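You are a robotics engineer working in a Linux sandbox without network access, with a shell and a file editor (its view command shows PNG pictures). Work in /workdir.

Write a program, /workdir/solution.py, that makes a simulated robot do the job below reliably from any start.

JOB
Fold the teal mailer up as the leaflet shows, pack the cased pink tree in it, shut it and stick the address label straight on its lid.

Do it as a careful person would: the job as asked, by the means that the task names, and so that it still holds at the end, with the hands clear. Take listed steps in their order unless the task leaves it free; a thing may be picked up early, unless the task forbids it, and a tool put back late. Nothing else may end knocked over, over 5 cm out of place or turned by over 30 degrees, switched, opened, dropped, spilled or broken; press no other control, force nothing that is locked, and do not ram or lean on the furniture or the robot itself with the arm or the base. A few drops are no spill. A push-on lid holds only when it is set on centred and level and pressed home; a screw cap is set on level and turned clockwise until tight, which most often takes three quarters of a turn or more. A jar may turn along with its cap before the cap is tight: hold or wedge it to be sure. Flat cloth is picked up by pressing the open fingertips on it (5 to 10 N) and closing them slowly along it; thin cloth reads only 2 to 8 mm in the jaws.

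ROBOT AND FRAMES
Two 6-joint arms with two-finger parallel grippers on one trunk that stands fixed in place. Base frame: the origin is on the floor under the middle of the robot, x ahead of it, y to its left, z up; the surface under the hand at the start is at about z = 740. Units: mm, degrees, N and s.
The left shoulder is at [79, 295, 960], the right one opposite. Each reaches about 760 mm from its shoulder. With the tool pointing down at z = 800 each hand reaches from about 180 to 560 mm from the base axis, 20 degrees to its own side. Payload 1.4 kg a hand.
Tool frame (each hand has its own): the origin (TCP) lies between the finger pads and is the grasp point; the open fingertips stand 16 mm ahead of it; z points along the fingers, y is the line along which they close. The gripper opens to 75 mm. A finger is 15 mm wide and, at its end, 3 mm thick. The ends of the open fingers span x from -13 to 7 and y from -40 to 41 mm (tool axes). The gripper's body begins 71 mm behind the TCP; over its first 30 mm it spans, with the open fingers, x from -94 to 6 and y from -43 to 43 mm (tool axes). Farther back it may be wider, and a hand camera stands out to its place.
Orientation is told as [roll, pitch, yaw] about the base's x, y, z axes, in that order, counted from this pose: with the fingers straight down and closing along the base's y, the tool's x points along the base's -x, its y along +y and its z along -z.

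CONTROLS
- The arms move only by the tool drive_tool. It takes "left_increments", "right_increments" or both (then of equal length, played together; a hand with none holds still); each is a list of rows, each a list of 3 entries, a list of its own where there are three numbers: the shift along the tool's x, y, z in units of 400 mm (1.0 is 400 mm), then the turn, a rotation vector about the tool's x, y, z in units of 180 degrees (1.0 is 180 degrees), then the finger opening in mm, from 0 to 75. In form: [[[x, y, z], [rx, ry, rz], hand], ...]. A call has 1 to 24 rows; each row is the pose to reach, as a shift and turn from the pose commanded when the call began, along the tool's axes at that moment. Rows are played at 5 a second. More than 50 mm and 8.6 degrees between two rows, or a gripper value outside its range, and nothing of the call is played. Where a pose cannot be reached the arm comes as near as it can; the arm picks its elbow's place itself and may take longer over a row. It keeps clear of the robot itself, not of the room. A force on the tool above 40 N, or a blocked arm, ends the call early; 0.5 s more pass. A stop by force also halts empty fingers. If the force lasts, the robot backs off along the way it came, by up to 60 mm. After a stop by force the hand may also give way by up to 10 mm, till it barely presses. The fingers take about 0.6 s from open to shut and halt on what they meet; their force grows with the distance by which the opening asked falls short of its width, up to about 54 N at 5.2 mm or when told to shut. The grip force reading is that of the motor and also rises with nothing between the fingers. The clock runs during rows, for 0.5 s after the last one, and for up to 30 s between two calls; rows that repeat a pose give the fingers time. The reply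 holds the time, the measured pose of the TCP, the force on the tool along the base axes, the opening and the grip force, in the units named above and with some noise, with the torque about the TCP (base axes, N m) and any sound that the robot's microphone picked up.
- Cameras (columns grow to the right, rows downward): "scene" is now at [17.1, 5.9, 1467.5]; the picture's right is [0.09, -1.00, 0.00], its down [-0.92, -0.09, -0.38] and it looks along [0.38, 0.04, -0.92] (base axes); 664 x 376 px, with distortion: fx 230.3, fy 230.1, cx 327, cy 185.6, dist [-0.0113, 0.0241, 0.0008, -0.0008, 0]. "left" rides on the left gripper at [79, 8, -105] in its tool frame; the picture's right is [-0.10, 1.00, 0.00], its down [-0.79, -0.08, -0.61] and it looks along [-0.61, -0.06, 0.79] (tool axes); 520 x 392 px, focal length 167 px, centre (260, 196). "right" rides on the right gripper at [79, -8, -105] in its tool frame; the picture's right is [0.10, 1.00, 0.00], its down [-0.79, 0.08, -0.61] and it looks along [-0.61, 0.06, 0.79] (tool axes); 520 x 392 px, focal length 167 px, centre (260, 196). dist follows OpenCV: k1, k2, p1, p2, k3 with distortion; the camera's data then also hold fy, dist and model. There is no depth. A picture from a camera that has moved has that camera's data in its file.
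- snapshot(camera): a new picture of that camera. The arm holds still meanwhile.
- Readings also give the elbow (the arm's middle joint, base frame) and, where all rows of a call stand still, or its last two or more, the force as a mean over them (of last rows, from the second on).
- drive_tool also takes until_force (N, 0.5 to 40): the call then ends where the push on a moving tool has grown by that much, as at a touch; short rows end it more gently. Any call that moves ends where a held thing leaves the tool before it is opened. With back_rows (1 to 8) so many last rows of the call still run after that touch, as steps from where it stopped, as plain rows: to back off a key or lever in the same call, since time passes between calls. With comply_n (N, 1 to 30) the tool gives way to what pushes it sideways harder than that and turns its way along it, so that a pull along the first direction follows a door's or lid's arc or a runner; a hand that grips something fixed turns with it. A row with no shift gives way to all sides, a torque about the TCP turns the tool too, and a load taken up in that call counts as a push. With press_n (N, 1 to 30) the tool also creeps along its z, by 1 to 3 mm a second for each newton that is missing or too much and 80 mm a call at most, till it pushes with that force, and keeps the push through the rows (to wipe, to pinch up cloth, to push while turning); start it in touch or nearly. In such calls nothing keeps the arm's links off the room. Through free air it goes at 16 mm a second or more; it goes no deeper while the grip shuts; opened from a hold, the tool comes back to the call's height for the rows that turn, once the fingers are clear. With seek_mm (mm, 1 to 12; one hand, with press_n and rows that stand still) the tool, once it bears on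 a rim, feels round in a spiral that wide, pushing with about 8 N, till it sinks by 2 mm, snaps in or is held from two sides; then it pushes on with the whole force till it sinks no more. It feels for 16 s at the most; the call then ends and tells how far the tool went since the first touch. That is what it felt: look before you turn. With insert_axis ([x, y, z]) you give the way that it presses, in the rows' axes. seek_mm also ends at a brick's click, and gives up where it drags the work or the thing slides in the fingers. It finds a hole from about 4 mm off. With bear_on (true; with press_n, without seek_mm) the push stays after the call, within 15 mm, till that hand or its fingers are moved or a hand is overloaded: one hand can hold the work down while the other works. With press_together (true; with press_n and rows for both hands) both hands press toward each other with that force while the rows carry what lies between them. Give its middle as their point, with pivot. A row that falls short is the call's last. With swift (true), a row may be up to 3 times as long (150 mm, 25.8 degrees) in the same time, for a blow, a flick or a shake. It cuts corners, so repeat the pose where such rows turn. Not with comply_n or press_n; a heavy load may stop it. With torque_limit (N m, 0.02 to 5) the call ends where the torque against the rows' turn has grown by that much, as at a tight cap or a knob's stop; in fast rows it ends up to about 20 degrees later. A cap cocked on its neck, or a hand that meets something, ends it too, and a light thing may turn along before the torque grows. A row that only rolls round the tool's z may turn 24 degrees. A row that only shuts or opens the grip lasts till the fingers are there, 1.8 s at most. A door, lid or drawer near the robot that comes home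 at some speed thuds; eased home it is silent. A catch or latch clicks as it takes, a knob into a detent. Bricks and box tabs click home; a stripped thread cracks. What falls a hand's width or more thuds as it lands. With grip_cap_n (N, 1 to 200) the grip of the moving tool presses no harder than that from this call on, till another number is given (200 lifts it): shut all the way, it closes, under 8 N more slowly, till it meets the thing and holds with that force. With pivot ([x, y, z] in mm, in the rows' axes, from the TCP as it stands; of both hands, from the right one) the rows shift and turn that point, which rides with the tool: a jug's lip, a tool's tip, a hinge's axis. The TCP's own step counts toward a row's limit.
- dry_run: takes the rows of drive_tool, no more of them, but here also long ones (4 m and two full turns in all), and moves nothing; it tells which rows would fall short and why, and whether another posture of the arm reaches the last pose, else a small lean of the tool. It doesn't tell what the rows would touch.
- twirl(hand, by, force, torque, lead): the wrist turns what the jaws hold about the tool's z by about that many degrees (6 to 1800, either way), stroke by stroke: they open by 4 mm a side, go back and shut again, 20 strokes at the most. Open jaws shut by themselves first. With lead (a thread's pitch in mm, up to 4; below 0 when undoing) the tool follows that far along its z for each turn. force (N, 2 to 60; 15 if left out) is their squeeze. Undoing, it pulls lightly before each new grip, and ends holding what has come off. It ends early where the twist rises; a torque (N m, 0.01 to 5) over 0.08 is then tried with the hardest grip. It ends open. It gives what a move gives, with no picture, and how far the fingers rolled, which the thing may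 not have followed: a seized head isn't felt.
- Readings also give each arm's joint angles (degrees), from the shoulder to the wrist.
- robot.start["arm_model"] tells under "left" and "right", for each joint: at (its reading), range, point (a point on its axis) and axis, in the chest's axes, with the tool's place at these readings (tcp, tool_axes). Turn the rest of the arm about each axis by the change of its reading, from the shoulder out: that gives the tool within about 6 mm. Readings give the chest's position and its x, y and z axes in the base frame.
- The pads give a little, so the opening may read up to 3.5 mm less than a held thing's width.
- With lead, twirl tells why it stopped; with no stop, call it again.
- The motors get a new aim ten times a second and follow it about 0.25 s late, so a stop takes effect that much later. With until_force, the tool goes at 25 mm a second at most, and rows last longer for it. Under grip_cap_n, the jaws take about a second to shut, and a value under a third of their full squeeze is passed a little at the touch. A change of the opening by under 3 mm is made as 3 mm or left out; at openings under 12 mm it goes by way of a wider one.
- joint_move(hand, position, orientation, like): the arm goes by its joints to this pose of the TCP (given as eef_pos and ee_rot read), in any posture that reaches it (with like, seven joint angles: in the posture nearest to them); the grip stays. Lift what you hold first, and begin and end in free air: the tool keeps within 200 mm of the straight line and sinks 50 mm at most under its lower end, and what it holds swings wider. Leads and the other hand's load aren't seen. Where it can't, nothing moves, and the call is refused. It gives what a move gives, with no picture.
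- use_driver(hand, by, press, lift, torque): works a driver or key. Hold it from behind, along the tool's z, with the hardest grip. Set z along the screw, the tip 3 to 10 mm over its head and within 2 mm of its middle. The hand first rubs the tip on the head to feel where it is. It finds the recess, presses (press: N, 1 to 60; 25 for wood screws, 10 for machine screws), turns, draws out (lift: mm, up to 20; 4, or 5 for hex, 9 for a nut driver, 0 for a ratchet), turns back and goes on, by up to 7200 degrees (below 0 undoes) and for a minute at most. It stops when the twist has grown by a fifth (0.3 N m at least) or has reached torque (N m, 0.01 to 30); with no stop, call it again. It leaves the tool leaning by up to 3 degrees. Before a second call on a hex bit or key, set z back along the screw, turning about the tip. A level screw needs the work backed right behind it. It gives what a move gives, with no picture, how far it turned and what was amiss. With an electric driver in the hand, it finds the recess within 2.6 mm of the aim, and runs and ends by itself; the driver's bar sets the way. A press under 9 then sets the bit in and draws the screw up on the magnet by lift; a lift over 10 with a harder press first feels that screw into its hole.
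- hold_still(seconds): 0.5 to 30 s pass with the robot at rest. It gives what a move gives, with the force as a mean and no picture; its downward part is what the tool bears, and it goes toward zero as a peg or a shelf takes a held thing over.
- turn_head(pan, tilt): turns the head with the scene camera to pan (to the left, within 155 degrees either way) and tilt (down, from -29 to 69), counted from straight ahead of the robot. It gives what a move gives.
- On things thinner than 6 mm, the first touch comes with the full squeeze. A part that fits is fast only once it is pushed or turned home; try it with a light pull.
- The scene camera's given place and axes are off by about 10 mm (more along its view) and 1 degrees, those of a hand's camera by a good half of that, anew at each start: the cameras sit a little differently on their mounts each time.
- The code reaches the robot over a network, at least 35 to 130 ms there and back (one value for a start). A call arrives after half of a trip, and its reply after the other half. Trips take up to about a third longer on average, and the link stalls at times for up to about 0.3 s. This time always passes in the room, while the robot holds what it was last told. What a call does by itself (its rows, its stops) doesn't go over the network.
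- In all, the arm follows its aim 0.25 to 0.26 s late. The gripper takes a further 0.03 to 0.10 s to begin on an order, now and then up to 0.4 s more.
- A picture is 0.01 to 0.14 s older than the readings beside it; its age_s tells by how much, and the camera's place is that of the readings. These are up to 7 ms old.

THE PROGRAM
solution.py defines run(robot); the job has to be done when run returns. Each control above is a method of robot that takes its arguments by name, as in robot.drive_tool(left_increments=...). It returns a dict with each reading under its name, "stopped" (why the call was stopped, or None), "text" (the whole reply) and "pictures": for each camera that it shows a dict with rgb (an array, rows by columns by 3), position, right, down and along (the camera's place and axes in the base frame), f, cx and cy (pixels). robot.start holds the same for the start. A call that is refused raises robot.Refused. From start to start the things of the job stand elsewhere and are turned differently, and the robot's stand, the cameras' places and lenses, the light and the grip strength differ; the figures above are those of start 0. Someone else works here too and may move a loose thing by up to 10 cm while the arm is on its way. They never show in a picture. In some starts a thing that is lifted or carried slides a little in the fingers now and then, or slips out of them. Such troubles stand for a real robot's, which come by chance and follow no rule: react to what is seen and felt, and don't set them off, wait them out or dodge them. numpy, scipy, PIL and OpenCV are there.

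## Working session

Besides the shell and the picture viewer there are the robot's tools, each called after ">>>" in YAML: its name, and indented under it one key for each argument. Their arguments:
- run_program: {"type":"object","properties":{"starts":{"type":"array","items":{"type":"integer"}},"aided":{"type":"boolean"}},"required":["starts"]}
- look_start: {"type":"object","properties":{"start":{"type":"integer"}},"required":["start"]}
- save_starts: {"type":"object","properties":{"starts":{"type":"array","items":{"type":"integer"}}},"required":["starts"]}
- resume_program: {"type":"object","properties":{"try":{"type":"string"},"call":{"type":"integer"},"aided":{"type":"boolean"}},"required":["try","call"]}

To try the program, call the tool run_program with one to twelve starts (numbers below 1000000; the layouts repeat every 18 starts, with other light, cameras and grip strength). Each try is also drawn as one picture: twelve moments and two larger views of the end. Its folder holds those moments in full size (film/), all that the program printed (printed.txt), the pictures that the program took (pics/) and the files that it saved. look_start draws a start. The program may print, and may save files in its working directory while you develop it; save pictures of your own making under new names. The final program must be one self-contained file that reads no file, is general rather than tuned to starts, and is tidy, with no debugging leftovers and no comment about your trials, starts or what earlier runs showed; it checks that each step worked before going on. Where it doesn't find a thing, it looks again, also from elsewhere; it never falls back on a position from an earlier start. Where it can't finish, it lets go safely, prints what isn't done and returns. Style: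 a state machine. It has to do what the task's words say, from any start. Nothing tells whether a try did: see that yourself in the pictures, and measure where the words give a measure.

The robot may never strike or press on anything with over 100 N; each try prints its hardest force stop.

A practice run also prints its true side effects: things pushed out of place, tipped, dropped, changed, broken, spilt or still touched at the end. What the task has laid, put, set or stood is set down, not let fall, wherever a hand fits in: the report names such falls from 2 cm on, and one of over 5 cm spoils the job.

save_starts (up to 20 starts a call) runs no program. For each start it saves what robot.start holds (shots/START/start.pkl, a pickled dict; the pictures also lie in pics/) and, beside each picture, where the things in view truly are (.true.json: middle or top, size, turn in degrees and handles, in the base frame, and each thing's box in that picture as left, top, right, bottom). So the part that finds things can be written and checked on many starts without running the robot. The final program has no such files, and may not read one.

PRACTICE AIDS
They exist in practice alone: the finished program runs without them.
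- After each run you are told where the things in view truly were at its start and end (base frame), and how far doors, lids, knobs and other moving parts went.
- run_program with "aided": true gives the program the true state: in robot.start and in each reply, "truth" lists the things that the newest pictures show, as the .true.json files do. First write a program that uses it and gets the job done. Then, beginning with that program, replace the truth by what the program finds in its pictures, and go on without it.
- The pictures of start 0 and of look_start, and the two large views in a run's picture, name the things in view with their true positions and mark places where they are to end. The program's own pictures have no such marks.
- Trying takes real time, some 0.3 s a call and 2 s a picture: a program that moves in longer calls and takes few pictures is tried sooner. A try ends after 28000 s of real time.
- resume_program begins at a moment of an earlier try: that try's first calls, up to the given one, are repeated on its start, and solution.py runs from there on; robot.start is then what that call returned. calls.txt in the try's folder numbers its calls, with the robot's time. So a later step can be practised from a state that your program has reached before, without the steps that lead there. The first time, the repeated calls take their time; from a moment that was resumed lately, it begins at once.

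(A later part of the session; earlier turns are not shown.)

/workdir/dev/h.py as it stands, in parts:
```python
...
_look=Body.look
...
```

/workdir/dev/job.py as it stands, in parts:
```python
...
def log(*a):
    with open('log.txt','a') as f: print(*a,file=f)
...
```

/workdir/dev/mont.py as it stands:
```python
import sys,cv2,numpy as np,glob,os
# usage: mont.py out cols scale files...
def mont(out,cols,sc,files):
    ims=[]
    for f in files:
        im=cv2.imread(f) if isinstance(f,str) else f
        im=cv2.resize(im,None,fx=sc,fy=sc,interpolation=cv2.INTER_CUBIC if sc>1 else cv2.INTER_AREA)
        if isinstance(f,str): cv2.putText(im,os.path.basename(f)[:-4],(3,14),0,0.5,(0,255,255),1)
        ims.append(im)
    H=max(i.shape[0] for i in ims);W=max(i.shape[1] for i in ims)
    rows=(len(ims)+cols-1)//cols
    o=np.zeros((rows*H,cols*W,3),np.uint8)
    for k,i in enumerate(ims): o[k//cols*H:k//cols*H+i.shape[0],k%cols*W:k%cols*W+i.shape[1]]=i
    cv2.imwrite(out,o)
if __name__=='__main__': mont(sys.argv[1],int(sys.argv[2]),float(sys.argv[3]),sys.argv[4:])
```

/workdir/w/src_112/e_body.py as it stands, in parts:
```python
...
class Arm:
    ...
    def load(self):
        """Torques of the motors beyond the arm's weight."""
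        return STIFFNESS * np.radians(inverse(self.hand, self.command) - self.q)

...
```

```bash
cd /workdir; cut -c1-200 runs/112_start97/printed.txt | tail -62; grep -n "strive<close_side" runs/112_start26/log.txt | head -20 | cut -c1-150
```

```text
   fit 1200 scene 0.54 53
1195-1200 [23] line the mailer up: TROUBLE | front 90/90 back 85/86 tuck 65/69 Rfear 90/89 Rbear 90/90 Router 90/90 Rinner 99/100 | box 272 -109 20 est 277 -100 22 12s 469M
line the mailer up: the mailer is not as it should be
   fit 1205 scene left right 0.56 696
  spot [380. -80.  30.] 2s
   fit 1208 left 0.52 70
   fit 1209 scene 0.53 54
1205-1209 [24] shut the lid: TROUBLE |  | box 272 -109 20 est 277 -101 22 11s 469M
shut the lid: the mailer is not as it should be
   fit 1214 scene left right 0.58 715
  use ll 3 [[-165, -10, 50], [-165, -10, 50]] hold tuck 30 1 at [ 277. -101.   22.] 1s
   fit 1249 scene left right 0.59 740
1214-1249 [21] bend the left wing: True |  | box 272 -110 21 est 278 -102 22 72s 469M
  use rr 4 [[-105, 40, 10], [-105, 40, 10]] hold tuck 30 7 at [ 278. -102.   22.] 1s
   fit 1252 left 0.56 105
   fit 1262 right 0.57 158
   fit 1280 scene left right 0.58 716
1249-1280 [22] bend the right wing: True |  | box 271 -106 21 est 276 -98 22 72s 469M
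  spot [400. -80.  30.] 4s
1280-1280 [23] line the mailer up: TROUBLE |  | box 271 -106 21 est 276 -98 22 5s 469M
line the mailer up: no hand can move the mailer
   fit 1283 scene left right 0.57 702
  spot [380. -80.  30.] 2s
1283-1283 [24] shut the lid: TROUBLE |  | box 271 -106 21 est 275 -98 22 3s 469M
shut the lid: no hand can move the mailer
   fit 1286 scene left right 0.58 709
  use ll 3 [[-165, -10, 50], [-165, -10, 50]] hold tuck 30 1 at [275. -97.  22.] 1s
   fit 1318 scene left right 0.58 717
1286-1318 [21] bend the left wing: True |  | box 273 -106 21 est 277 -98 23 76s 469M
  use rr 4 [[-105, 40, 10], [-105, 40, 10]] hold tuck 30 7 at [277. -98.  23.] 1s
   fit 1321 left 0.38 81
   fit 1335 right 0.56 156
   fit 1353 scene left right 0.58 715
1318-1353 [22] bend the right wing: True |  | box 271 -107 21 est 275 -98 23 75s 469M
  spot [400. -80.  30.] 4s
   fit 1357 left 0.52 71
   fit 1358 scene 0.59 60
  advance 1374 5 False [335. -81.  29.] 35s
   fit 1380 left 0.48 126
  advance 1397 3 True [400. -80.  30.] 32s
   fit 1401 scene left right 0.59 678
1353-1401 [23] line the mailer up: True |  | box 397 -95 28 est 402 -82 30 85s 469M
  use ll 14 [[-90, -40, -23], [-90, -40, 1]] at [402. -82.  30.] 0s
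1401-1430 [24] shut the lid: True | back ?/91 lid 93/91 tuck ?/89 | box 397 -95 28 est 403 -83 30 59s 469M
   fit 1448 left 0.31 21
1430-1459 [25] lay the label on the lid: False | tuck 86/89 | est 403 -82 30 94s 469M
1459-1463 [25] lay the label on the lid: TROUBLE |  | est 403 -82 30 3s 469M
lay the label on the lid: no hand can bring the label
1467-1476 [25] lay the label on the lid: False |  | est 402 -82 30 11s 469M
1476-1477 [25] lay the label on the lid: TROUBLE |  | est 402 -82 30 1s 469M
lay the label on the lid: the left hand cannot reach its place
1480-1481 [25] lay the label on the lid: TROUBLE |  | est 402 -83 30 2s 469M
lay the label on the lid: the left hand cannot reach its place
1484-1485 [25] lay the label on the lid: TROUBLE |  | est 402 -83 30 2s 469M
lay the label on the lid: the left hand cannot reach its place
1488-1489 [25] lay the label on the lid: TROUBLE |  | est 402 -83 30 2s 469M
lay the label on the lid: the left hand cannot reach its place
1492-1493 [25] lay the label on the lid: TROUBLE |  | est 402 -83 30 2s 469M
lay the label on the lid: the left hand cannot reach its place
1496-1497 [25] lay the label on the lid: TROUBLE |  | est 402 -83 30 2s 469M
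lay the label on the lid: the left hand cannot reach its place
Not done: lay the label on the lid; press the label down
563:534 r [22.5 -89.2 51.9] err [5.2 2.6 5.9] rot [0 -1 0] F [-2 1 -15] gap 0>2.0 55N strive<close_side
564:534 l [-8.6 134.4 14.3] err [-3.6 5.5 1.0] rot [0 0 0] F [11 -1 -3] gap 75>75.0 0N strive<close_side
565:535 r [23.1 -89.6 52.1] err [5.9 2.1 6.2] rot [1 -0 -1] F [-3 2 -17] gap 0>2.0 55N strive<close_side
566:535 l [-10.8 132.5 22.0] err [-5.9 10.1 -7.9] rot [1 1 1] F [7 -3 2] gap 75>75.0 0N strive<close_side
567:536 r [22.3 -88.5 52.0] err [5.1 3.3 6.1] rot [2 -0 -1] F [-2 2 -16] gap 0>2.0 55N strive<close_side
568:536 l [-10.7 132.1 23.7] err [-6.4 10.1 -6.2] rot [1 1 1] F [12 -3 1] gap 75>75.0 0N strive<close_side
569:537 r [22.3 -88.5 52.1] err [5.1 3.3 6.2] rot [2 -0 -1] F [-2 2 -17] gap 0>2.2 55N strive<close_side
570:537 l [-10.8 131.8 25.9] err [-5.6 8.7 -4.1] rot [1 1 1] F [10 -3 2] gap 75>75.0 0N strive<close_side
571:538 r [22.3 -88.5 52.1] err [5.1 3.3 6.2] rot [2 -0 -1] F [-2 2 -17] gap 0>2.2 55N strive<close_side
572:538 l [-10.8 131.9 27.0] err [-5.7 8.8 -2.9] rot [1 1 1] F [11 -3 1] gap 75>75.0 0N strive<close_side
573:539 r [22.5 -88.6 52.4] err [5.3 3.3 6.5] rot [3 0 -2] F [-2 6 -18] gap 0>2.4 56N strive<close_side
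574:539 l [-11.9 129.7 35.4] err [-6.8 19.3 -10.6] rot [2 2 3] F [10 -6 2] gap 75>75.0 0N strive<close_side
575:540 r [22.6 -88.8 52.4] err [5.5 3.1 6.6] rot [3 0 -2] F [-2 6 -18] gap 0>2.4 55N strive<close_side
576:540 l [-11.1 128.6 36.1] err [-6.1 32.8 -18.5] rot [4 2 4] F [9 -9 2] gap 75>75.0 0N strive<close_side
577:541 r [24.8 -92.1 52.2] err [7.7 -0.2 6.4] rot [2 -0 -2] F [-4 8 -18] gap 0>2.2 55N strive<close_side
578:541 l [-14.6 121.7 31.9] err [-9.8 42.6 -25.8] rot [6 4 6] F [13 -10 1] gap 75>75.0 1N strive<close_side
621:581 r [19.7 -89.7 53.9] err [7.5 2.2 8.0] rot [0 -1 -0] F [-3 1 -18] gap 0>2.0 55N strive<close_side
622:581 l [-26.1 136.3 11.1] err [-6.1 7.0 -2.3] rot [1 1 1] F [15 -1 -3] gap 75>74.8 0N strive<close_side
623:582 r [19.1 -89.8 53.6] err [6.9 2.1 7.7] rot [1 -1 -0] F [-2 3 -16] gap 0>2.0 55N strive<close_side
624:582 l [-26.0 136.0 11.1] err [-6.1 6.8 -2.2] rot [1 1 1] F [16 -2 -3] gap 75>74.8 1N strive<close_side
```

```bash
cd /workdir; cut -c1-170 runs/112_start97/printed.txt | sed -n '1,400p' | awk 'NR>1' | grep -n "" | sed -n '60,150p'; ls runs/112_start97/fit*.jpg | tail -30 | xargs -n1 basename | tr '\n' ' '
```

```text
60:  use rr 2 [[0, -28, 58], [0, -28, -2]] hold front 26 2 at [462. 180.  30.] 47s
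61:758-815 [16] crease the top of the right side: True | front ?/89 lid ?/-4 Lfear ?/90 Lbear ?/89 Louter ?/89 Ltop 80/80 Linner ?/100 Rfear ?/84 Router ?/27 Rtop ?/67 Rinne
62:  use rr 8 [[0, -40, 42], [0, -40, 0]] hold front 26 9 at [460. 182.  30.] 0s
63:  !! 858 heard: click, click
64:815-870 [17] close the right side: True | lid ?/-1 Rfear ?/89 Rbear ?/89 Router ?/90 Rtop ?/80 Rinner ?/100 | box 457 168 28 est 455 183 30 143s 469M
65:  spot [ 280. -100.   20.] 19s
66:  advance 890 11 False [299. -71.  20.] 42s
67:  advance 909 3 True [ 280. -100.   20.] 24s
68:  use ll 3 [[-90, -30, 0], [-90, -30, 0]] at [ 279. -102.   20.] 97s
69:  case to [ 279. -102.  110.] [273.0, -106.0, 763.0]
70:870-939 [19] pack the tree: True | Rtop 80/80 | box 273 -111 18 est 278 -102 20 139s 469M
71:  use ll 3 [[-90, -50, -40], [-90, -50, -30]] hold lid 34 -0 at [ 278. -102.   20.] 3s
72:939-976 [20] bend the tuck flap: True | tuck ?/70 | box 272 -112 20 est 277 -104 21 92s 469M
73:  use ll 3 [[15, 30, -50], [15, -20, -60]] hold tuck 30 3 at [ 277. -104.   21.] 2s
74:   fit 1012 scene left right 0.58 708
75:976-1012 [21] bend the left wing: True | Lwing ?/87 | box 271 -113 20 est 276 -105 21 93s 469M
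76:  use rr 0 [[-60, 40, 50], [-60, 20, 50]] hold tuck 30 7 at [ 276. -105.   21.] 2s
77:   fit 1015 left 0.60 154
78:1012-1049 [22] bend the right wing: True | Rwing 88/87 | box 270 -113 21 est 275 -104 22 83s 469M
79:  spot [400. -80.  30.] 4s
80:1049-1049 [23] line the mailer up: TROUBLE |  | box 270 -113 21 est 275 -104 22 5s 469M
81:line the mailer up: no hand can move the mailer
82:   fit 1052 scene left right 0.59 737
83:  spot [380.   0.  30.] 4s
84:1052-1052 [23] line the mailer up: TROUBLE |  | box 270 -113 21 est 275 -105 22 5s 469M
85:line the mailer up: no hand can move the mailer
86:   fit 1055 scene left right 0.58 732
87:  spot [380.   0.  30.] 4s
88:1055-1055 [23] line the mailer up: TROUBLE |  | box 270 -113 21 est 275 -105 22 5s 469M
89:line the mailer up: no hand can move the mailer
90:   fit 1058 scene left right 0.59 737
91:  spot [380. -80.  30.] 2s
92:1058-1058 [24] shut the lid: TROUBLE |  | box 270 -113 21 est 275 -105 22 3s 469M
93:shut the lid: no hand can move the mailer
94:   fit 1061 scene left right 0.59 736
95:  use ll 3 [[-165, -10, 50], [-165, -10, 50]] hold tuck 30 -0 at [ 275. -105.   22.] 1s
96:   fit 1064 right 0.58 201
97:   fit 1092 scene left right 0.57 708
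98:1061-1092 [21] bend the left wing: True |  | box 271 -113 21 est 277 -105 22 75s 469M
99:  use rr 4 [[-105, 40, 10], [-105, 40, 10]] hold tuck 30 7 at [ 277. -105.   22.] 1s
100:   fit 1095 left 0.54 109
101:   fit 1125 scene left right 0.58 716
102:1092-1125 [22] bend the right wing: True | Rwing 94/87 | box 270 -112 20 est 275 -103 22 74s 469M
103:  spot [400. -80.  30.] 3s
104:1125-1125 [23] line the mailer up: TROUBLE |  | box 270 -112 20 est 275 -103 22 4s 469M
105:line the mailer up: no hand can move the mailer
106:   fit 1128 scene left right 0.58 723
107:  spot [380. -80.  30.] 2s
108:1128-1128 [24] shut the lid: TROUBLE |  | box 270 -112 20 est 275 -104 22 3s 469M
109:shut the lid: no hand can move the mailer
110:   fit 1131 scene left right 0.58 717
111:  use ll 3 [[-165, -10, 50], [-165, -10, 50]] hold tuck 30 -0 at [ 275. -104.   22.] 1s
112:   fit 1163 scene left right 0.56 699
113:1131-1163 [21] bend the left wing: True |  | box 274 -110 21 est 279 -102 22 65s 469M
114:  use rr 4 [[-105, 40, 10], [-105, 40, 10]] hold tuck 30 7 at [ 279. -102.   22.] 1s
115:   fit 1177 right 0.59 160
116:   fit 1195 scene left right 0.59 719
117:1163-1195 [22] bend the right wing: True |  | box 272 -109 20 est 277 -100 22 68s 469M
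118:  spot [400. -80.  30.] 3s
119:   fit 1199 left 0.52 70
120:   fit 1200 scene 0.54 53
121:1195-1200 [23] line the mailer up: TROUBLE | front 90/90 back 85/86 tuck 65/69 Rfear 90/89 Rbear 90/90 Router 90/90 Rinner 99/100 | box 272 -109 20 est 277 -100 22 12s 46
122:line the mailer up: the mailer is not as it should be
123:   fit 1205 scene left right 0.56 696
124:  spot [380. -80.  30.] 2s
125:   fit 1208 left 0.52 70
126:   fit 1209 scene 0.53 54
127:1205-1209 [24] shut the lid: TROUBLE |  | box 272 -109 20 est 277 -101 22 11s 469M
128:shut the lid: the mailer is not as it should be
129:   fit 1214 scene left right 0.58 715
130:  use ll 3 [[-165, -10, 50], [-165, -10, 50]] hold tuck 30 1 at [ 277. -101.   22.] 1s
131:   fit 1249 scene left right 0.59 740
132:1214-1249 [21] bend the left wing: True |  | box 272 -110 21 est 278 -102 22 72s 469M
133:  use rr 4 [[-105, 40, 10], [-105, 40, 10]] hold tuck 30 7 at [ 278. -102.   22.] 1s
134:   fit 1252 left 0.56 105
135:   fit 1262 right 0.57 158
136:   fit 1280 scene left right 0.58 716
137:1249-1280 [22] bend the right wing: True |  | box 271 -106 21 est 276 -98 22 72s 469M
138:  spot [400. -80.  30.] 4s
139:1280-1280 [23] line the mailer up: TROUBLE |  | box 271 -106 21 est 276 -98 22 5s 469M
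140:line the mailer up: no hand can move the mailer
141:   fit 1283 scene left right 0.57 702
142:  spot [380. -80.  30.] 2s
143:1283-1283 [24] shut the lid: TROUBLE |  | box 271 -106 21 est 275 -98 22 3s 469M
144:shut the lid: no hand can move the mailer
145:   fit 1286 scene left right 0.58 709
146:  use ll 3 [[-165, -10, 50], [-165, -10, 50]] hold tuck 30 1 at [275. -97.  22.] 1s
147:   fit 1318 scene left right 0.58 717
148:1286-1318 [21] bend the left wing: True |  | box 273 -106 21 est 277 -98 23 76s 469M
149:  use rr 4 [[-105, 40, 10], [-105, 40, 10]] hold tuck 30 7 at [277. -98.  23.] 1s
150:   fit 1321 left 0.38 81
fit659.jpg fit669.jpg fit676.jpg fit688.jpg fit696.jpg fit698.jpg fit707.jpg fit758.jpg fit761.jpg fit777.jpg fit779.jpg fit789.jpg fit794.jpg fit807.jpg fit815.jpg fit817.jpg fit827.jpg fit862.jpg fit870.jpg fit874.jpg fit894.jpg fit897.jpg fit913.jpg fit938.jpg fit942.jpg fit951.jpg fit968.jpg fit976.jpg fit979.jpg fit987.jpg 
```

```bash
cd /workdir; sed -n '/^class Shot/,/^def find_mailer/p' src/c_sight.py
```

```text
class Shot:
    """A picture, its camera's pose in the mailer's frame, and balls that hide things; some ride with the camera."""

    def __init__(self, view, camera, centres, radii, riding):
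        self.view, self.camera, self.centres, self.radii, self.riding = view, camera, centres, radii, riding
        self.about = apply(camera, (0, 0, 120))
        cells = grid(*2 * [np.arange(-350, 351, 7)], [0])
        pixels = view.project(camera, cells)
        teal = cv2.erode(view.teal / np.maximum(view.light, 20), np.ones((5, 5), np.uint8))
        self.teal = cells[view.shows(pixels) & (apply(inv(camera), cells)[:, 2] > 20)
                          & (sample(teal, pixels[None])[0] > 0.4)]

    def strays(self, change, folds):
        """How much of the teal in the picture these crease angles do not account for."""
        moved = nudge(change, self.about)
        return np.isinf(first_card(folded(folds), (moved @ self.camera)[:3, 3], apply(moved, self.teal))[0]).sum()

    def rims(self, change, folds):
        moved = nudge(change, self.about)
        centres = np.where(self.riding[:, None], apply(moved, self.centres), self.centres)
        return Rims(self.view, moved @ self.camera, folds, (centres, self.radii))


class Fit:
    """The change of the crease angles and of each camera's pose that best explains the pictures."""

    def __init__(self, shots, folds, prior, rounds=8):
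        self.shots, self.change, doubt, known = shots, np.zeros(len(prior)), prior, inv(prior)
        for _ in range(rounds):
            self.folds, self.moves = folds + self.change[:len(folds)], self.change[len(folds):].reshape(-1, 6)
            self.rims = [shot.rims(move, self.folds) for shot, move in zip(shots, self.moves)]
            parts = [rims.jacobian(shot.about + move[:3]) for rims, shot, move in zip(self.rims, shots, self.moves)]
            cameras, creases = zip(*parts)
            J = np.c_[np.vstack(creases), block_diag(*cameras)]
            reach = np.clip(2.5 * np.sqrt((J @ doubt * J).sum(1)), 2, 45)
            reaches = np.split(reach, np.cumsum([len(rims.panel) for rims in self.rims]))
            offset, found = map(np.concatenate, zip(*[rims.search(r) for rims, r in zip(self.rims, reaches)]))
            step = np.zeros(len(prior))
            for narrow in (0.6, 0.36, 0.24, 0.15, 0.12, 0.12):
                width = np.maximum(reach * narrow, 0.6)
                weight = found / (1 + ((offset - J @ step) / width) ** 2) ** 2 / (4 * width ** 2)
                information = (J.T * weight) @ J + known
                step = np.linalg.solve(information, (J.T * weight) @ offset - known @ self.change)
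            self.change, self.spread = self.change + step, inv(information)
            doubt = 3 * self.spread + 0.3 * doubt
        self.panel = np.concatenate([rims.panel for rims in self.rims])
        self.agrees = found & (abs(offset - J @ step) < 1.2)
        self.share, self.merit = self.agrees.sum() / max(len(self.agrees), 1), self.rate(self.agrees, self.folds)
        self.good = self.share > 0.55 and self.agrees.sum() > 30

    def rate(self, agrees, folds):
        strays = sum(shot.strays(move, folds) for shot, move in zip(self.shots, self.moves))
        return agrees.sum() - 0.7 * (~agrees).sum() - strays

    def suspects(self, loose):
        """Those of the loose creases whose panels are not seen where they should be, the worst first."""
        agree, ought = (np.bincount(self.panel, weights, len(PANELS)) for weights in (self.agrees, None))
        lack = (0.6 * ought - agree) * loose
        return [i for i in np.argsort(-lack) if lack[i] > 3]

    def scan(self, crease):
        """The angle of one crease at which most rims agree with the pictures."""
        def worth(angle):
            folds = np.where(np.arange(len(PANELS)) == crease, angle, self.folds)
            rims = [shot.rims(move, folds) for shot, move in zip(self.shots, self.moves)]
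            return self.rate(np.concatenate([r.search(np.full(len(r.panel), 3.0))[1] for r in rims]), folds)

        return max(np.arange(max(self.folds[crease] - 60, -12), min(self.folds[crease] + 61, 125), 5), key=worth)


def top_view(view, camera, image, cells, height=TABLE):
    """An image laid flat on a level plane, and where the picture covers it."""
    pixels = view.project(camera, vec(cells[..., 0], cells[..., 1], height))
    return sample(image, pixels), view.shows(pixels, 1)


def find_mailer(view, camera, folds, balls, guess=(380, 0, 0), reach=180):
```

```bash
cd /workdir; python3 dev/mont.py w/a.png 1 1 runs/112_start97/fit1401.jpg runs/112_start97/fit1214.jpg; for r in 20 22 23 26 28 54 70 97; do echo -n "$r: "; grep "LOOK" runs/112_start$r/log.txt | grep "scene left right" | tail -7 | cut -c1-60 | tr '\n' '|'; echo; done
```

```text
20: 1109 LOOK scene left right 0.93 1258 3.1s front ?/90 back ?/|1127 LOOK scene left right 0.92 1210 1.1s front ?/90 back ?/|1196 LOOK scene left right 0.92 1220 5.2s front ?/90 back ?/|1265 LOOK scene left right 0.91 1222 4.8s front ?/90 back ?/|1285 LOOK scene left right 0.92 1288 0.6s front ?/90 back ?/|1353 LOOK scene left right 0.92 1298 4.1s front ?/90 back ?/|1421 LOOK scene left right 0.92 1313 4.7s front ?/90 back ?/|
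22: 894 LOOK scene left right 0.80 893 1.2s front ?/89 back ?/86|926 LOOK scene left right 0.76 847 0.6s front ?/89 back ?/86|963 LOOK scene left right 0.73 840 1.9s front ?/89 back ?/87|999 LOOK scene left right 0.72 773 3.7s front ?/89 back ?/86|1036 LOOK scene left right 0.73 796 1.7s front ?/89 back ?/8|1062 LOOK scene left right 0.82 582 0.6s front ?/89 back ?/9|1120 LOOK scene left right 0.85 576 0.5s front ?/89 back ?/8|
23: 816 LOOK scene left right 0.59 708 3.9s front ?/89 back ?/86|852 LOOK scene left right 0.60 707 4.3s front ?/89 back ?/86|860 LOOK scene left right 0.61 716 4.7s front ?/89 back ?/86|897 LOOK scene left right 0.65 752 2.3s front ?/89 back ?/86|917 LOOK scene left right 0.71 817 3.0s front 89/89 back ?/8|954 LOOK scene left right 0.87 663 1.2s front 89/89 back ?/9|1013 LOOK scene left right 0.85 661 0.6s front 89/89 back ?/|
26: 1443 LOOK scene left right 0.83 987 0.6s front ?/89 back ?/8|1467 LOOK scene left right 0.80 945 0.7s front ?/89 back ?/8|1509 LOOK scene left right 0.72 941 0.7s front ?/89 back ?/8|1548 LOOK scene left right 0.73 962 2.0s front ?/89 back ?/8|1587 LOOK scene left right 0.69 884 2.5s front ?/89 back ?/8|1616 LOOK scene left right 0.77 695 2.5s front 88/89 back ?/|1673 LOOK scene left right 0.86 726 0.6s front 88/89 back ?/|
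28: 739 LOOK scene left right 0.77 839 0.6s front ?/89 back ?/86|779 LOOK scene left right 0.75 853 0.6s front ?/89 back ?/86|815 LOOK scene left right 0.70 788 2.3s front ?/89 back ?/86|855 LOOK scene left right 0.66 756 2.6s front ?/89 back ?/86|875 LOOK scene left right 0.68 798 2.8s front ?/89 back ?/86|909 LOOK scene left right 0.77 610 1.8s front ?/89 back ?/90|968 LOOK scene left right 0.73 584 0.6s front ?/89 back ?/91|
54: 741 LOOK scene left right 0.73 844 0.6s front ?/89 back ?/85|780 LOOK scene left right 0.67 819 2.5s front ?/89 back ?/86|818 LOOK scene left right 0.69 849 2.8s front ?/89 back ?/86|857 LOOK scene left right 0.73 921 1.3s front ?/89 back ?/86|873 LOOK scene left right 0.73 838 0.6s front ?/89 back ?/86|903 LOOK scene left right 0.80 625 0.6s front 89/89 back ?/9|962 LOOK scene left right 0.84 621 0.6s front 89/89 back ?/8|
70: 893 LOOK scene left right 0.74 770 0.6s front ?/90 back ?/85|932 LOOK scene left right 0.70 804 2.4s front ?/90 back ?/86|967 LOOK scene left right 0.60 674 3.2s front ?/90 back ?/86|1004 LOOK scene left right 0.62 724 2.5s front ?/90 back ?/8|1024 LOOK scene left right 0.79 935 0.6s front ?/90 back ?/8|1053 LOOK scene left right 0.84 645 0.6s front ?/90 back ?/9|1111 LOOK scene left right 0.80 621 0.6s front ?/90 back ?/9|
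97: 1467 LOOK scene left right 0.70 555 2.2s front 90/90 back ?/|1480 LOOK scene left right 0.70 559 2.3s front 90/90 back ?/|1484 LOOK scene left right 0.68 544 2.2s front 90/90 back ?/|1488 LOOK scene left right 0.69 553 2.2s front 90/90 back ?/|1492 LOOK scene left right 0.70 556 2.2s front 90/90 back ?/|1496 LOOK scene left right 0.69 551 2.3s front 90/90 back ?/|1500 LOOK scene left right 0.69 553 2.2s front 90/90 back ?/|
```

View /workdir/w/a.png

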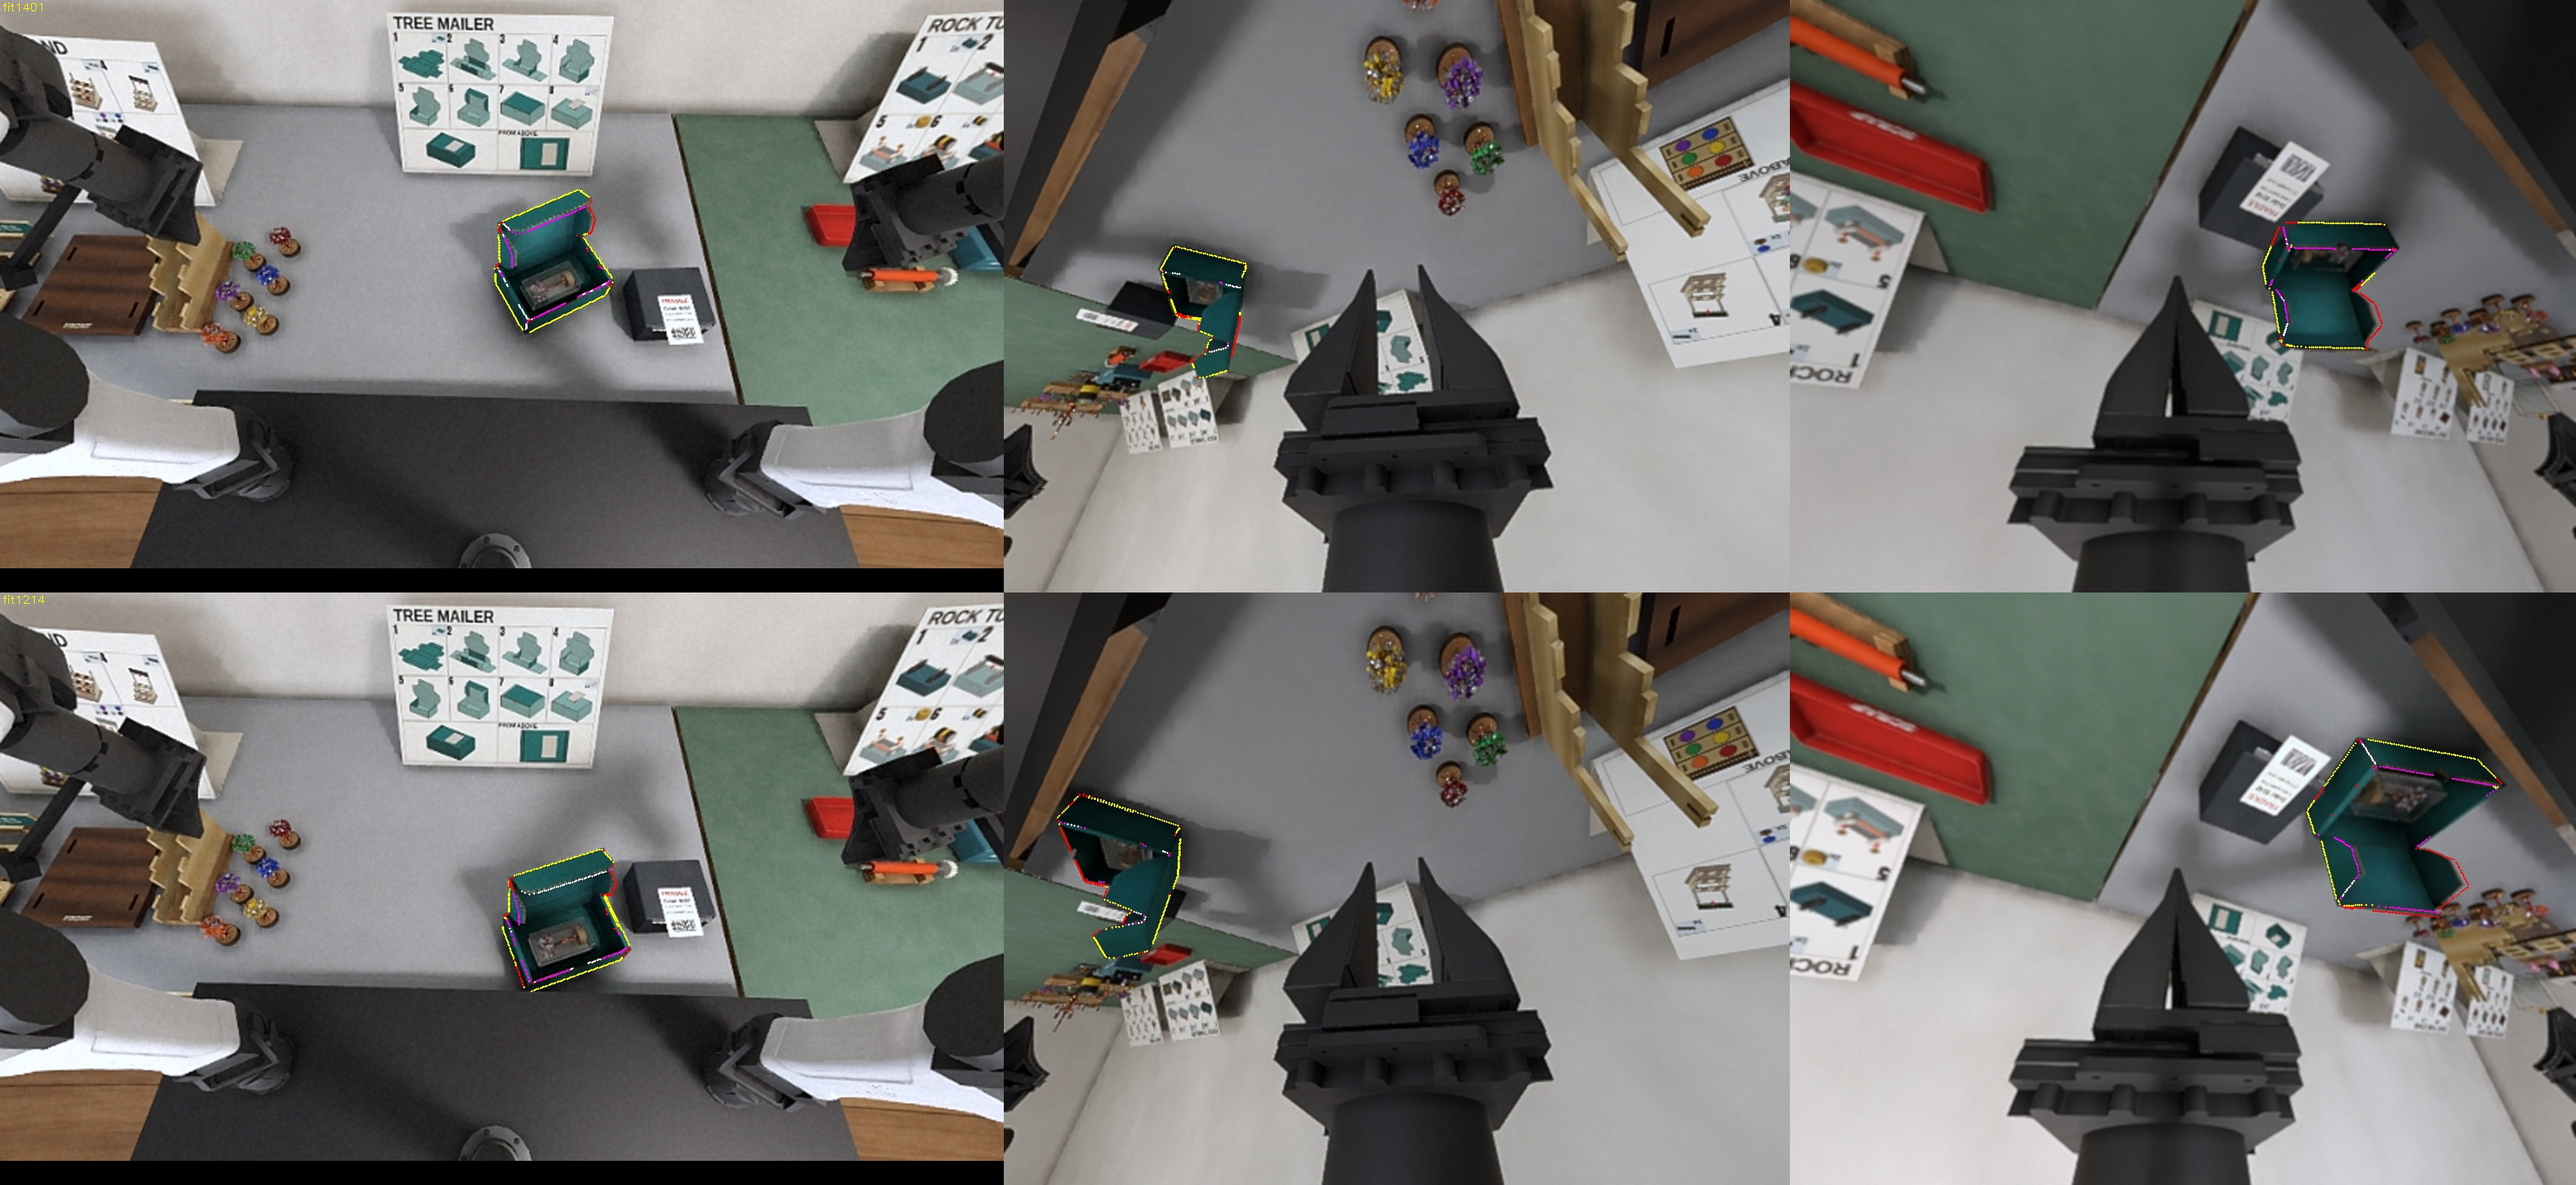

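```bash
cd /workdir; sed -n '/^class Rims/,/^class Shot/p' src/c_sight.py; sed -n 1,200p dev/h.py | grep -n "def look" -A28 | head -70
```

```text
class Rims:
    """The rims that a camera, posed in the mailer's frame, ought to show: steps from teal to something else,
    and lines where a cut edge looks thin and has teal on both sides."""

    def __init__(self, view, camera, folds, balls):
        self.view, self.camera, self.frames = view, camera, folded(folds)
        eye, M = camera[:3, 3], self.frames[RIM_PANEL]
        middle, face = apply(M, RIM + (0, 0, CARD / 2)), M[:, :3, 2]
        outward, rays = np.einsum('nij,nj->ni', M[:, :3, :3], RIM_NORMAL), unit(middle - eye)
        tangent = np.cross(face, outward)
        aside = np.cross(tangent, rays)
        u, n, scale = view.across(camera, middle, tangent, unit(aside))
        k = np.flatnonzero(view.shows(u) & (apply(inv(camera), middle)[:, 2] > 20) & (norm(aside) > 0.3))
        k = k[~behind_balls(eye, middle[k], *balls)]
        middle, face, pixel, panel = middle[k], face[k], unit(aside[k]) / scale[k, None], RIM_PANEL[k]
        cut, slant = (outward[k] * rays[k]).sum(1) < 0, (face * unit(pixel)).sum(1)
        sides = np.array([-1, 1])[:, None, None]
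        corners = middle + face * CARD / 2 * np.where(cut, sides[..., 0] * np.sign(slant),
                                                      -np.sign((face * rays[k]).sum(1)))[..., None]
        probes = np.stack([corners + 2.2 * sides * pixel, corners - 1.1 * sides * pixel])
        depth, which, teal = (a.reshape(2, 2, -1) for a in first_card(self.frames, eye, probes.reshape(-1, 3)))
        lit, width = teal[0] & ((which[0] == panel) | (depth[0] > 0.99)), cut * abs(slant) * CARD * scale[k]
        line = lit.all(0) & (0.35 < width) & (width < 2) & ~RIM_ON_CREASE[k] & ~RIM_IN_SLOT[k]
        step = (lit & ~line & (depth[1] > np.where(RIM_ON_CREASE[k], 9, 0.97))
                & (~teal[1] | RIM_IN_SLOT[k] & (scale[k] > 0.6) & (which[0] == panel)))
        chosen = np.vstack([step, line])
        self.points = np.concatenate([corners, middle[None]])[chosen]
        self.normals = np.stack([n[k], -n[k], n[k]])[chosen]
        self.panel, self.is_line = np.tile(panel, (3, 1))[chosen], chosen.nonzero()[0] == 2
        self.pixels = view.project(camera, self.points)

    def jacobian(self, about):
        """Pixels that each sample moves outward as the camera is nudged, and as the creases turn."""
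        slope = vec(*[100 * ((self.view.project(self.camera, self.points + 0.01 * e) - self.pixels)
                             * self.normals).sum(1) for e in np.eye(3)])
        creases = [np.cross(self.points - apply(M, panel.pivot), slope) @ (M[:3, :3] @ panel.axis)
                   for panel, M in zip(PANELS, self.frames)]
        return (np.c_[-slope, -np.radians(np.cross(self.points - about, slope))],
                np.radians(vec(*creases)) * RIDES_ON[self.panel])

    def search(self, reach):
        """Offsets to the nearest clear step or line, and where there is one."""
        if not len(reach):
            return reach, reach > 0
        offsets = np.arange(-np.ceil(reach.max()) - 4, np.ceil(reach.max()) + 4.1, 0.5)
        teal, light = (profiles(image, self.pixels, self.normals, offsets)
                       for image in (self.view.teal, self.view.light))
        share, inside = teal / np.maximum(light, 12), np.roll(teal, 4, 1)
        banks = np.minimum(np.roll(share, 4, 1), np.roll(share, -4, 1))
        outside = np.minimum(np.roll(teal, -2, 1), np.roll(teal, -4, 1))
        lines = self.is_line[:, None]
        signal = np.where(lines, (np.roll(share, 4, 1) + np.roll(share, -4, 1)) / 2 - share, fall(teal))
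        strength = np.where(lines, 3 * signal / np.maximum(banks, 0.1), 2 * signal / np.maximum(inside, 1))
        clear = np.where(lines, (banks > 0.4) & (share < 0.88 * banks),
                         (inside > np.maximum(0.4 * np.roll(light, 4, 1), 8)) & (outside < 0.62 * inside))
        clear &= ((signal >= np.roll(signal, 1, 1)) & (signal > np.roll(signal, -1, 1)) & (strength > 0.3)
                  & (abs(offsets) <= reach[:, None]))
        score = clear * np.minimum(strength, 1) * np.exp(-1.4 * (offsets / reach[:, None]) ** 2)
        return peak(signal, score.argmax(1), offsets), score.max(1) > 0


class Shot:
41:def look(s,*cameras,guesses=(),views=None):
42-    R=s.robot
43-    if not isinstance(R,Logged): return _look(s,*cameras,guesses=guesses,views=views)
44-    if getattr(R.r,'mock',0) is True: return NoFit()
45-    views=views or {c:s.snapshot(c) for c in cameras}
46-    room=s.room; s.robot=s.room=None; pickle.dump((s,None,views,R.truth,R.fresh,list(guesses)),open(f'fit{R.n:03d}.pkl','wb')); s.robot=R; s.room=room
47-    t=time.process_time(); f=_look(s,guesses=guesses,views=views)
48-    cv2.imwrite(f'fit{R.n:03d}.jpg',draw(f))
49-    with open('log.txt','a') as o: print(R.n,'LOOK',*views,f'{f.share:.2f}',f.agrees.sum(),f'{time.process_time()-t:.1f}s',errs(s.belief,R.truth,R.fresh),file=o)
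50-    if f.share<.6: print('   fit',R.n,*views,f'{f.share:.2f}',f.agrees.sum())
51-    return f
52-def errs(B,T,fresh,least=3):
53-    tru={short(n):t['now'] for n,t in T.items() if 'now' in t and n in fresh}
54-    return ' '.join(f"{n} {'?' if t is None else round(t)}/{a:.0f}" for p,a in zip(PANELS,B.folds) for n in [short(p.name)] for t in [tru.get(n)] if max(abs(a),abs(t or 0))>least)+' box '+' '.join(f'{v:.0f}' for v in spot(B.box))
55-VERB=[1]
56-Body.look=look
57-def mark(b,tag=''):
58-    if getattr(b.robot.r,'mock',0) is True: return
59-    R=b.robot; b.robot=None; pickle.dump(b,open(f'ck{R.n}.pkl','wb')); b.robot=R; print('## mark',R.n,tag,f"t={R.last.get('time_s',0):.0f} real={time.time()-R.t0:.0f}")
60-def load(robot,run,n):
61-    f=glob.glob(f'/workdir/runs/{run}/ck{n}.pkl')+glob.glob(f'/workdir/runs/{run}/fit{n:03d}.pkl'); b=pickle.load(open(f[0],'rb'))
62-    if isinstance(b,tuple): b=b[0]
63-    b.robot=Logged(robot,n); return b
64-Arm.contact=TIP
65-class Refused(Exception): pass
66-class Mock:
67-    "perfectly tracking robot without pictures"
68-    Refused=Refused; mock=True; case=False
69-    def __init__(s): s.start=pickle.load(open('/workdir/shots/8/start.pkl','rb')); s.t=0; s.rows=[]; s.b=None; s.cmd={h:Arm(h,s.start).command for h in SIDE}; s.gap={h:75 for h in SIDE}
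```

```bash
cd /workdir/dev; export OMP_NUM_THREADS=1 OPENBLAS_NUM_THREADS=1; cat > t83.py <<'E'
from job import *
import re
for run in sys.argv[1:]:
    for l in open(f'../runs/{run}/log.txt'):
        m=re.match(r'(\d+) LOOK ([a-z ]+) (0\.\d+) (\d+)',l)
        if m and float(m[3])<.62 and not(run.endswith('97') and 1060<int(m[1])<1350):
            s,_,views,T,fr,g=pickle.load(open(f'../runs/{run}/fit{int(m[1]):03d}.pkl','rb'))
            f=h._look(s,guesses=g,views=views); L=np.concatenate([r.is_line for r in f.rims]); a=f.agrees
            print(run,m[1],m[2],f'{f.share:.2f} n={a.sum()} lines {L.sum()} {a[L].mean() if L.any() else 0:.2f} steps {a[~L].mean():.2f} new {a.sum()/(a.sum()+(~a&~L).sum()+.3*(~a&L).sum()):.2f}',flush=True)
E
python3 t83.py 112_start97 112_start23 112_start70 112_start28 112_start26 2>&1 | head -70
```

```text
112_start97 414 scene left right 0.60 n=849 lines 105 0.78 steps 0.59 new 0.61
112_start97 417 right 0.14 n=23 lines 0 0.00 steps 0.14 new 0.14
112_start97 461 left 0.43 n=94 lines 0 0.00 steps 0.43 new 0.43
112_start97 1004 left 0.61 n=176 lines 44 0.41 steps 0.64 new 0.65
112_start97 1012 scene left right 0.58 n=708 lines 254 0.15 steps 0.69 new 0.66
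112_start97 1015 left 0.60 n=154 lines 0 0.00 steps 0.60 new 0.60
112_start97 1025 right 0.61 n=80 lines 0 0.00 steps 0.61 new 0.61
112_start97 1052 scene left right 0.59 n=737 lines 309 0.30 steps 0.68 new 0.67
112_start97 1055 scene left right 0.58 n=732 lines 310 0.25 steps 0.70 new 0.67
112_start97 1058 scene left right 0.59 n=737 lines 311 0.27 steps 0.70 new 0.68
112_start97 1353 scene left right 0.58 n=715 lines 309 0.28 steps 0.68 new 0.67
112_start97 1357 left 0.52 n=71 lines 0 0.00 steps 0.52 new 0.52
112_start97 1358 scene 0.59 n=60 lines 37 0.11 steps 0.88 new 0.77
112_start97 1380 left 0.48 n=126 lines 0 0.00 steps 0.48 new 0.48
112_start97 1401 scene left right 0.59 n=678 lines 300 0.29 steps 0.70 new 0.68
112_start97 1404 left 0.61 n=136 lines 0 0.00 steps 0.61 new 0.61
112_start97 1448 left 0.31 n=21 lines 0 0.00 steps 0.31 new 0.31
112_start23 781 left 0.59 n=83 lines 3 0.00 steps 0.61 new 0.60
112_start23 816 scene left right 0.59 n=708 lines 241 0.25 steps 0.67 new 0.66
112_start23 819 right 0.60 n=93 lines 0 0.00 steps 0.60 new 0.60
112_start23 852 scene left right 0.60 n=707 lines 247 0.28 steps 0.69 new 0.68
112_start23 855 left 0.54 n=137 lines 0 0.00 steps 0.54 new 0.54
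112_start23 856 scene 0.51 n=128 lines 55 0.15 steps 0.62 new 0.59
112_start23 860 scene left right 0.61 n=716 lines 249 0.29 steps 0.70 new 0.68
112_start23 862 left 0.57 n=145 lines 0 0.00 steps 0.57 new 0.57
112_start23 900 left 0.56 n=158 lines 13 0.15 steps 0.58 new 0.58
112_start70 959 left 0.55 n=141 lines 33 0.70 steps 0.53 new 0.57
112_start70 967 scene left right 0.60 n=674 lines 259 0.40 steps 0.66 new 0.66
112_start70 1049 left 0.07 n=10 lines 0 0.00 steps 0.07 new 0.07
112_start28 782 right 0.59 n=115 lines 0 0.00 steps 0.59 new 0.59
112_start28 818 left 0.57 n=102 lines 0 0.00 steps 0.57 new 0.57
112_start28 858 left 0.55 n=143 lines 7 0.29 steps 0.56 new 0.56
112_start26 881 left 0.59 n=260 lines 55 0.29 steps 0.64 new 0.63
112_start26 1011 left 0.56 n=177 lines 34 0.15 steps 0.61 new 0.60
112_start26 1060 left 0.52 n=160 lines 45 0.62 steps 0.50 new 0.54
112_start26 1129 left 0.54 n=167 lines 49 0.65 steps 0.52 new 0.56
112_start26 1328 right 0.59 n=152 lines 0 0.00 steps 0.59 new 0.59
112_start26 1631 right 0.50 n=130 lines 4 0.00 steps 0.51 new 0.51
```

```bash
cd /workdir; python3 - <<'E'
import cv2, numpy as np
out=[]
for r,n in (('97','1052'),('23','860')):
    a=cv2.imread(f'runs/112_start{r}/fit{n}.jpg'); print(a.shape)
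    out.append(a)
cv2.imwrite('w/a.png',np.vstack([cv2.resize(a,None,fx=.55,fy=.55,interpolation=cv2.INTER_AREA) for a in out]))
a=out[0]; 
cv2.imwrite('w/b.png',np.hstack([cv2.resize(a[300:560,620:880],None,fx=2.5,fy=2.5),cv2.resize(a[170:430,2920:3180],None,fx=2.5,fy=2.5)]))
E
grep -h "wing" runs/112_start{97,23,70,28}/printed.txt | grep -o "[LR]wing [0-9]*/[0-9]*" | tr '\n' ' '; grep -n "wing" src/b_mailer.py
```

```text
(784, 3408, 3)
(784, 3408, 3)
Rwing 88/87 Rwing 94/87 Lwing 7/7 Lwing 89/87 Rwing 89/87 Lwing 7/8 Rwing 88/87 Lwing 4/4 Lwing 90/87 43:    wing = [(119, 76.5), (121.7, 87.5), (126.3, 95), (131.5, 100.8), (168, 124.9), (207.6, 124.7), (224.6, 76.5)]
51:                ('wing', 'lid', 76.5, wing)):
```

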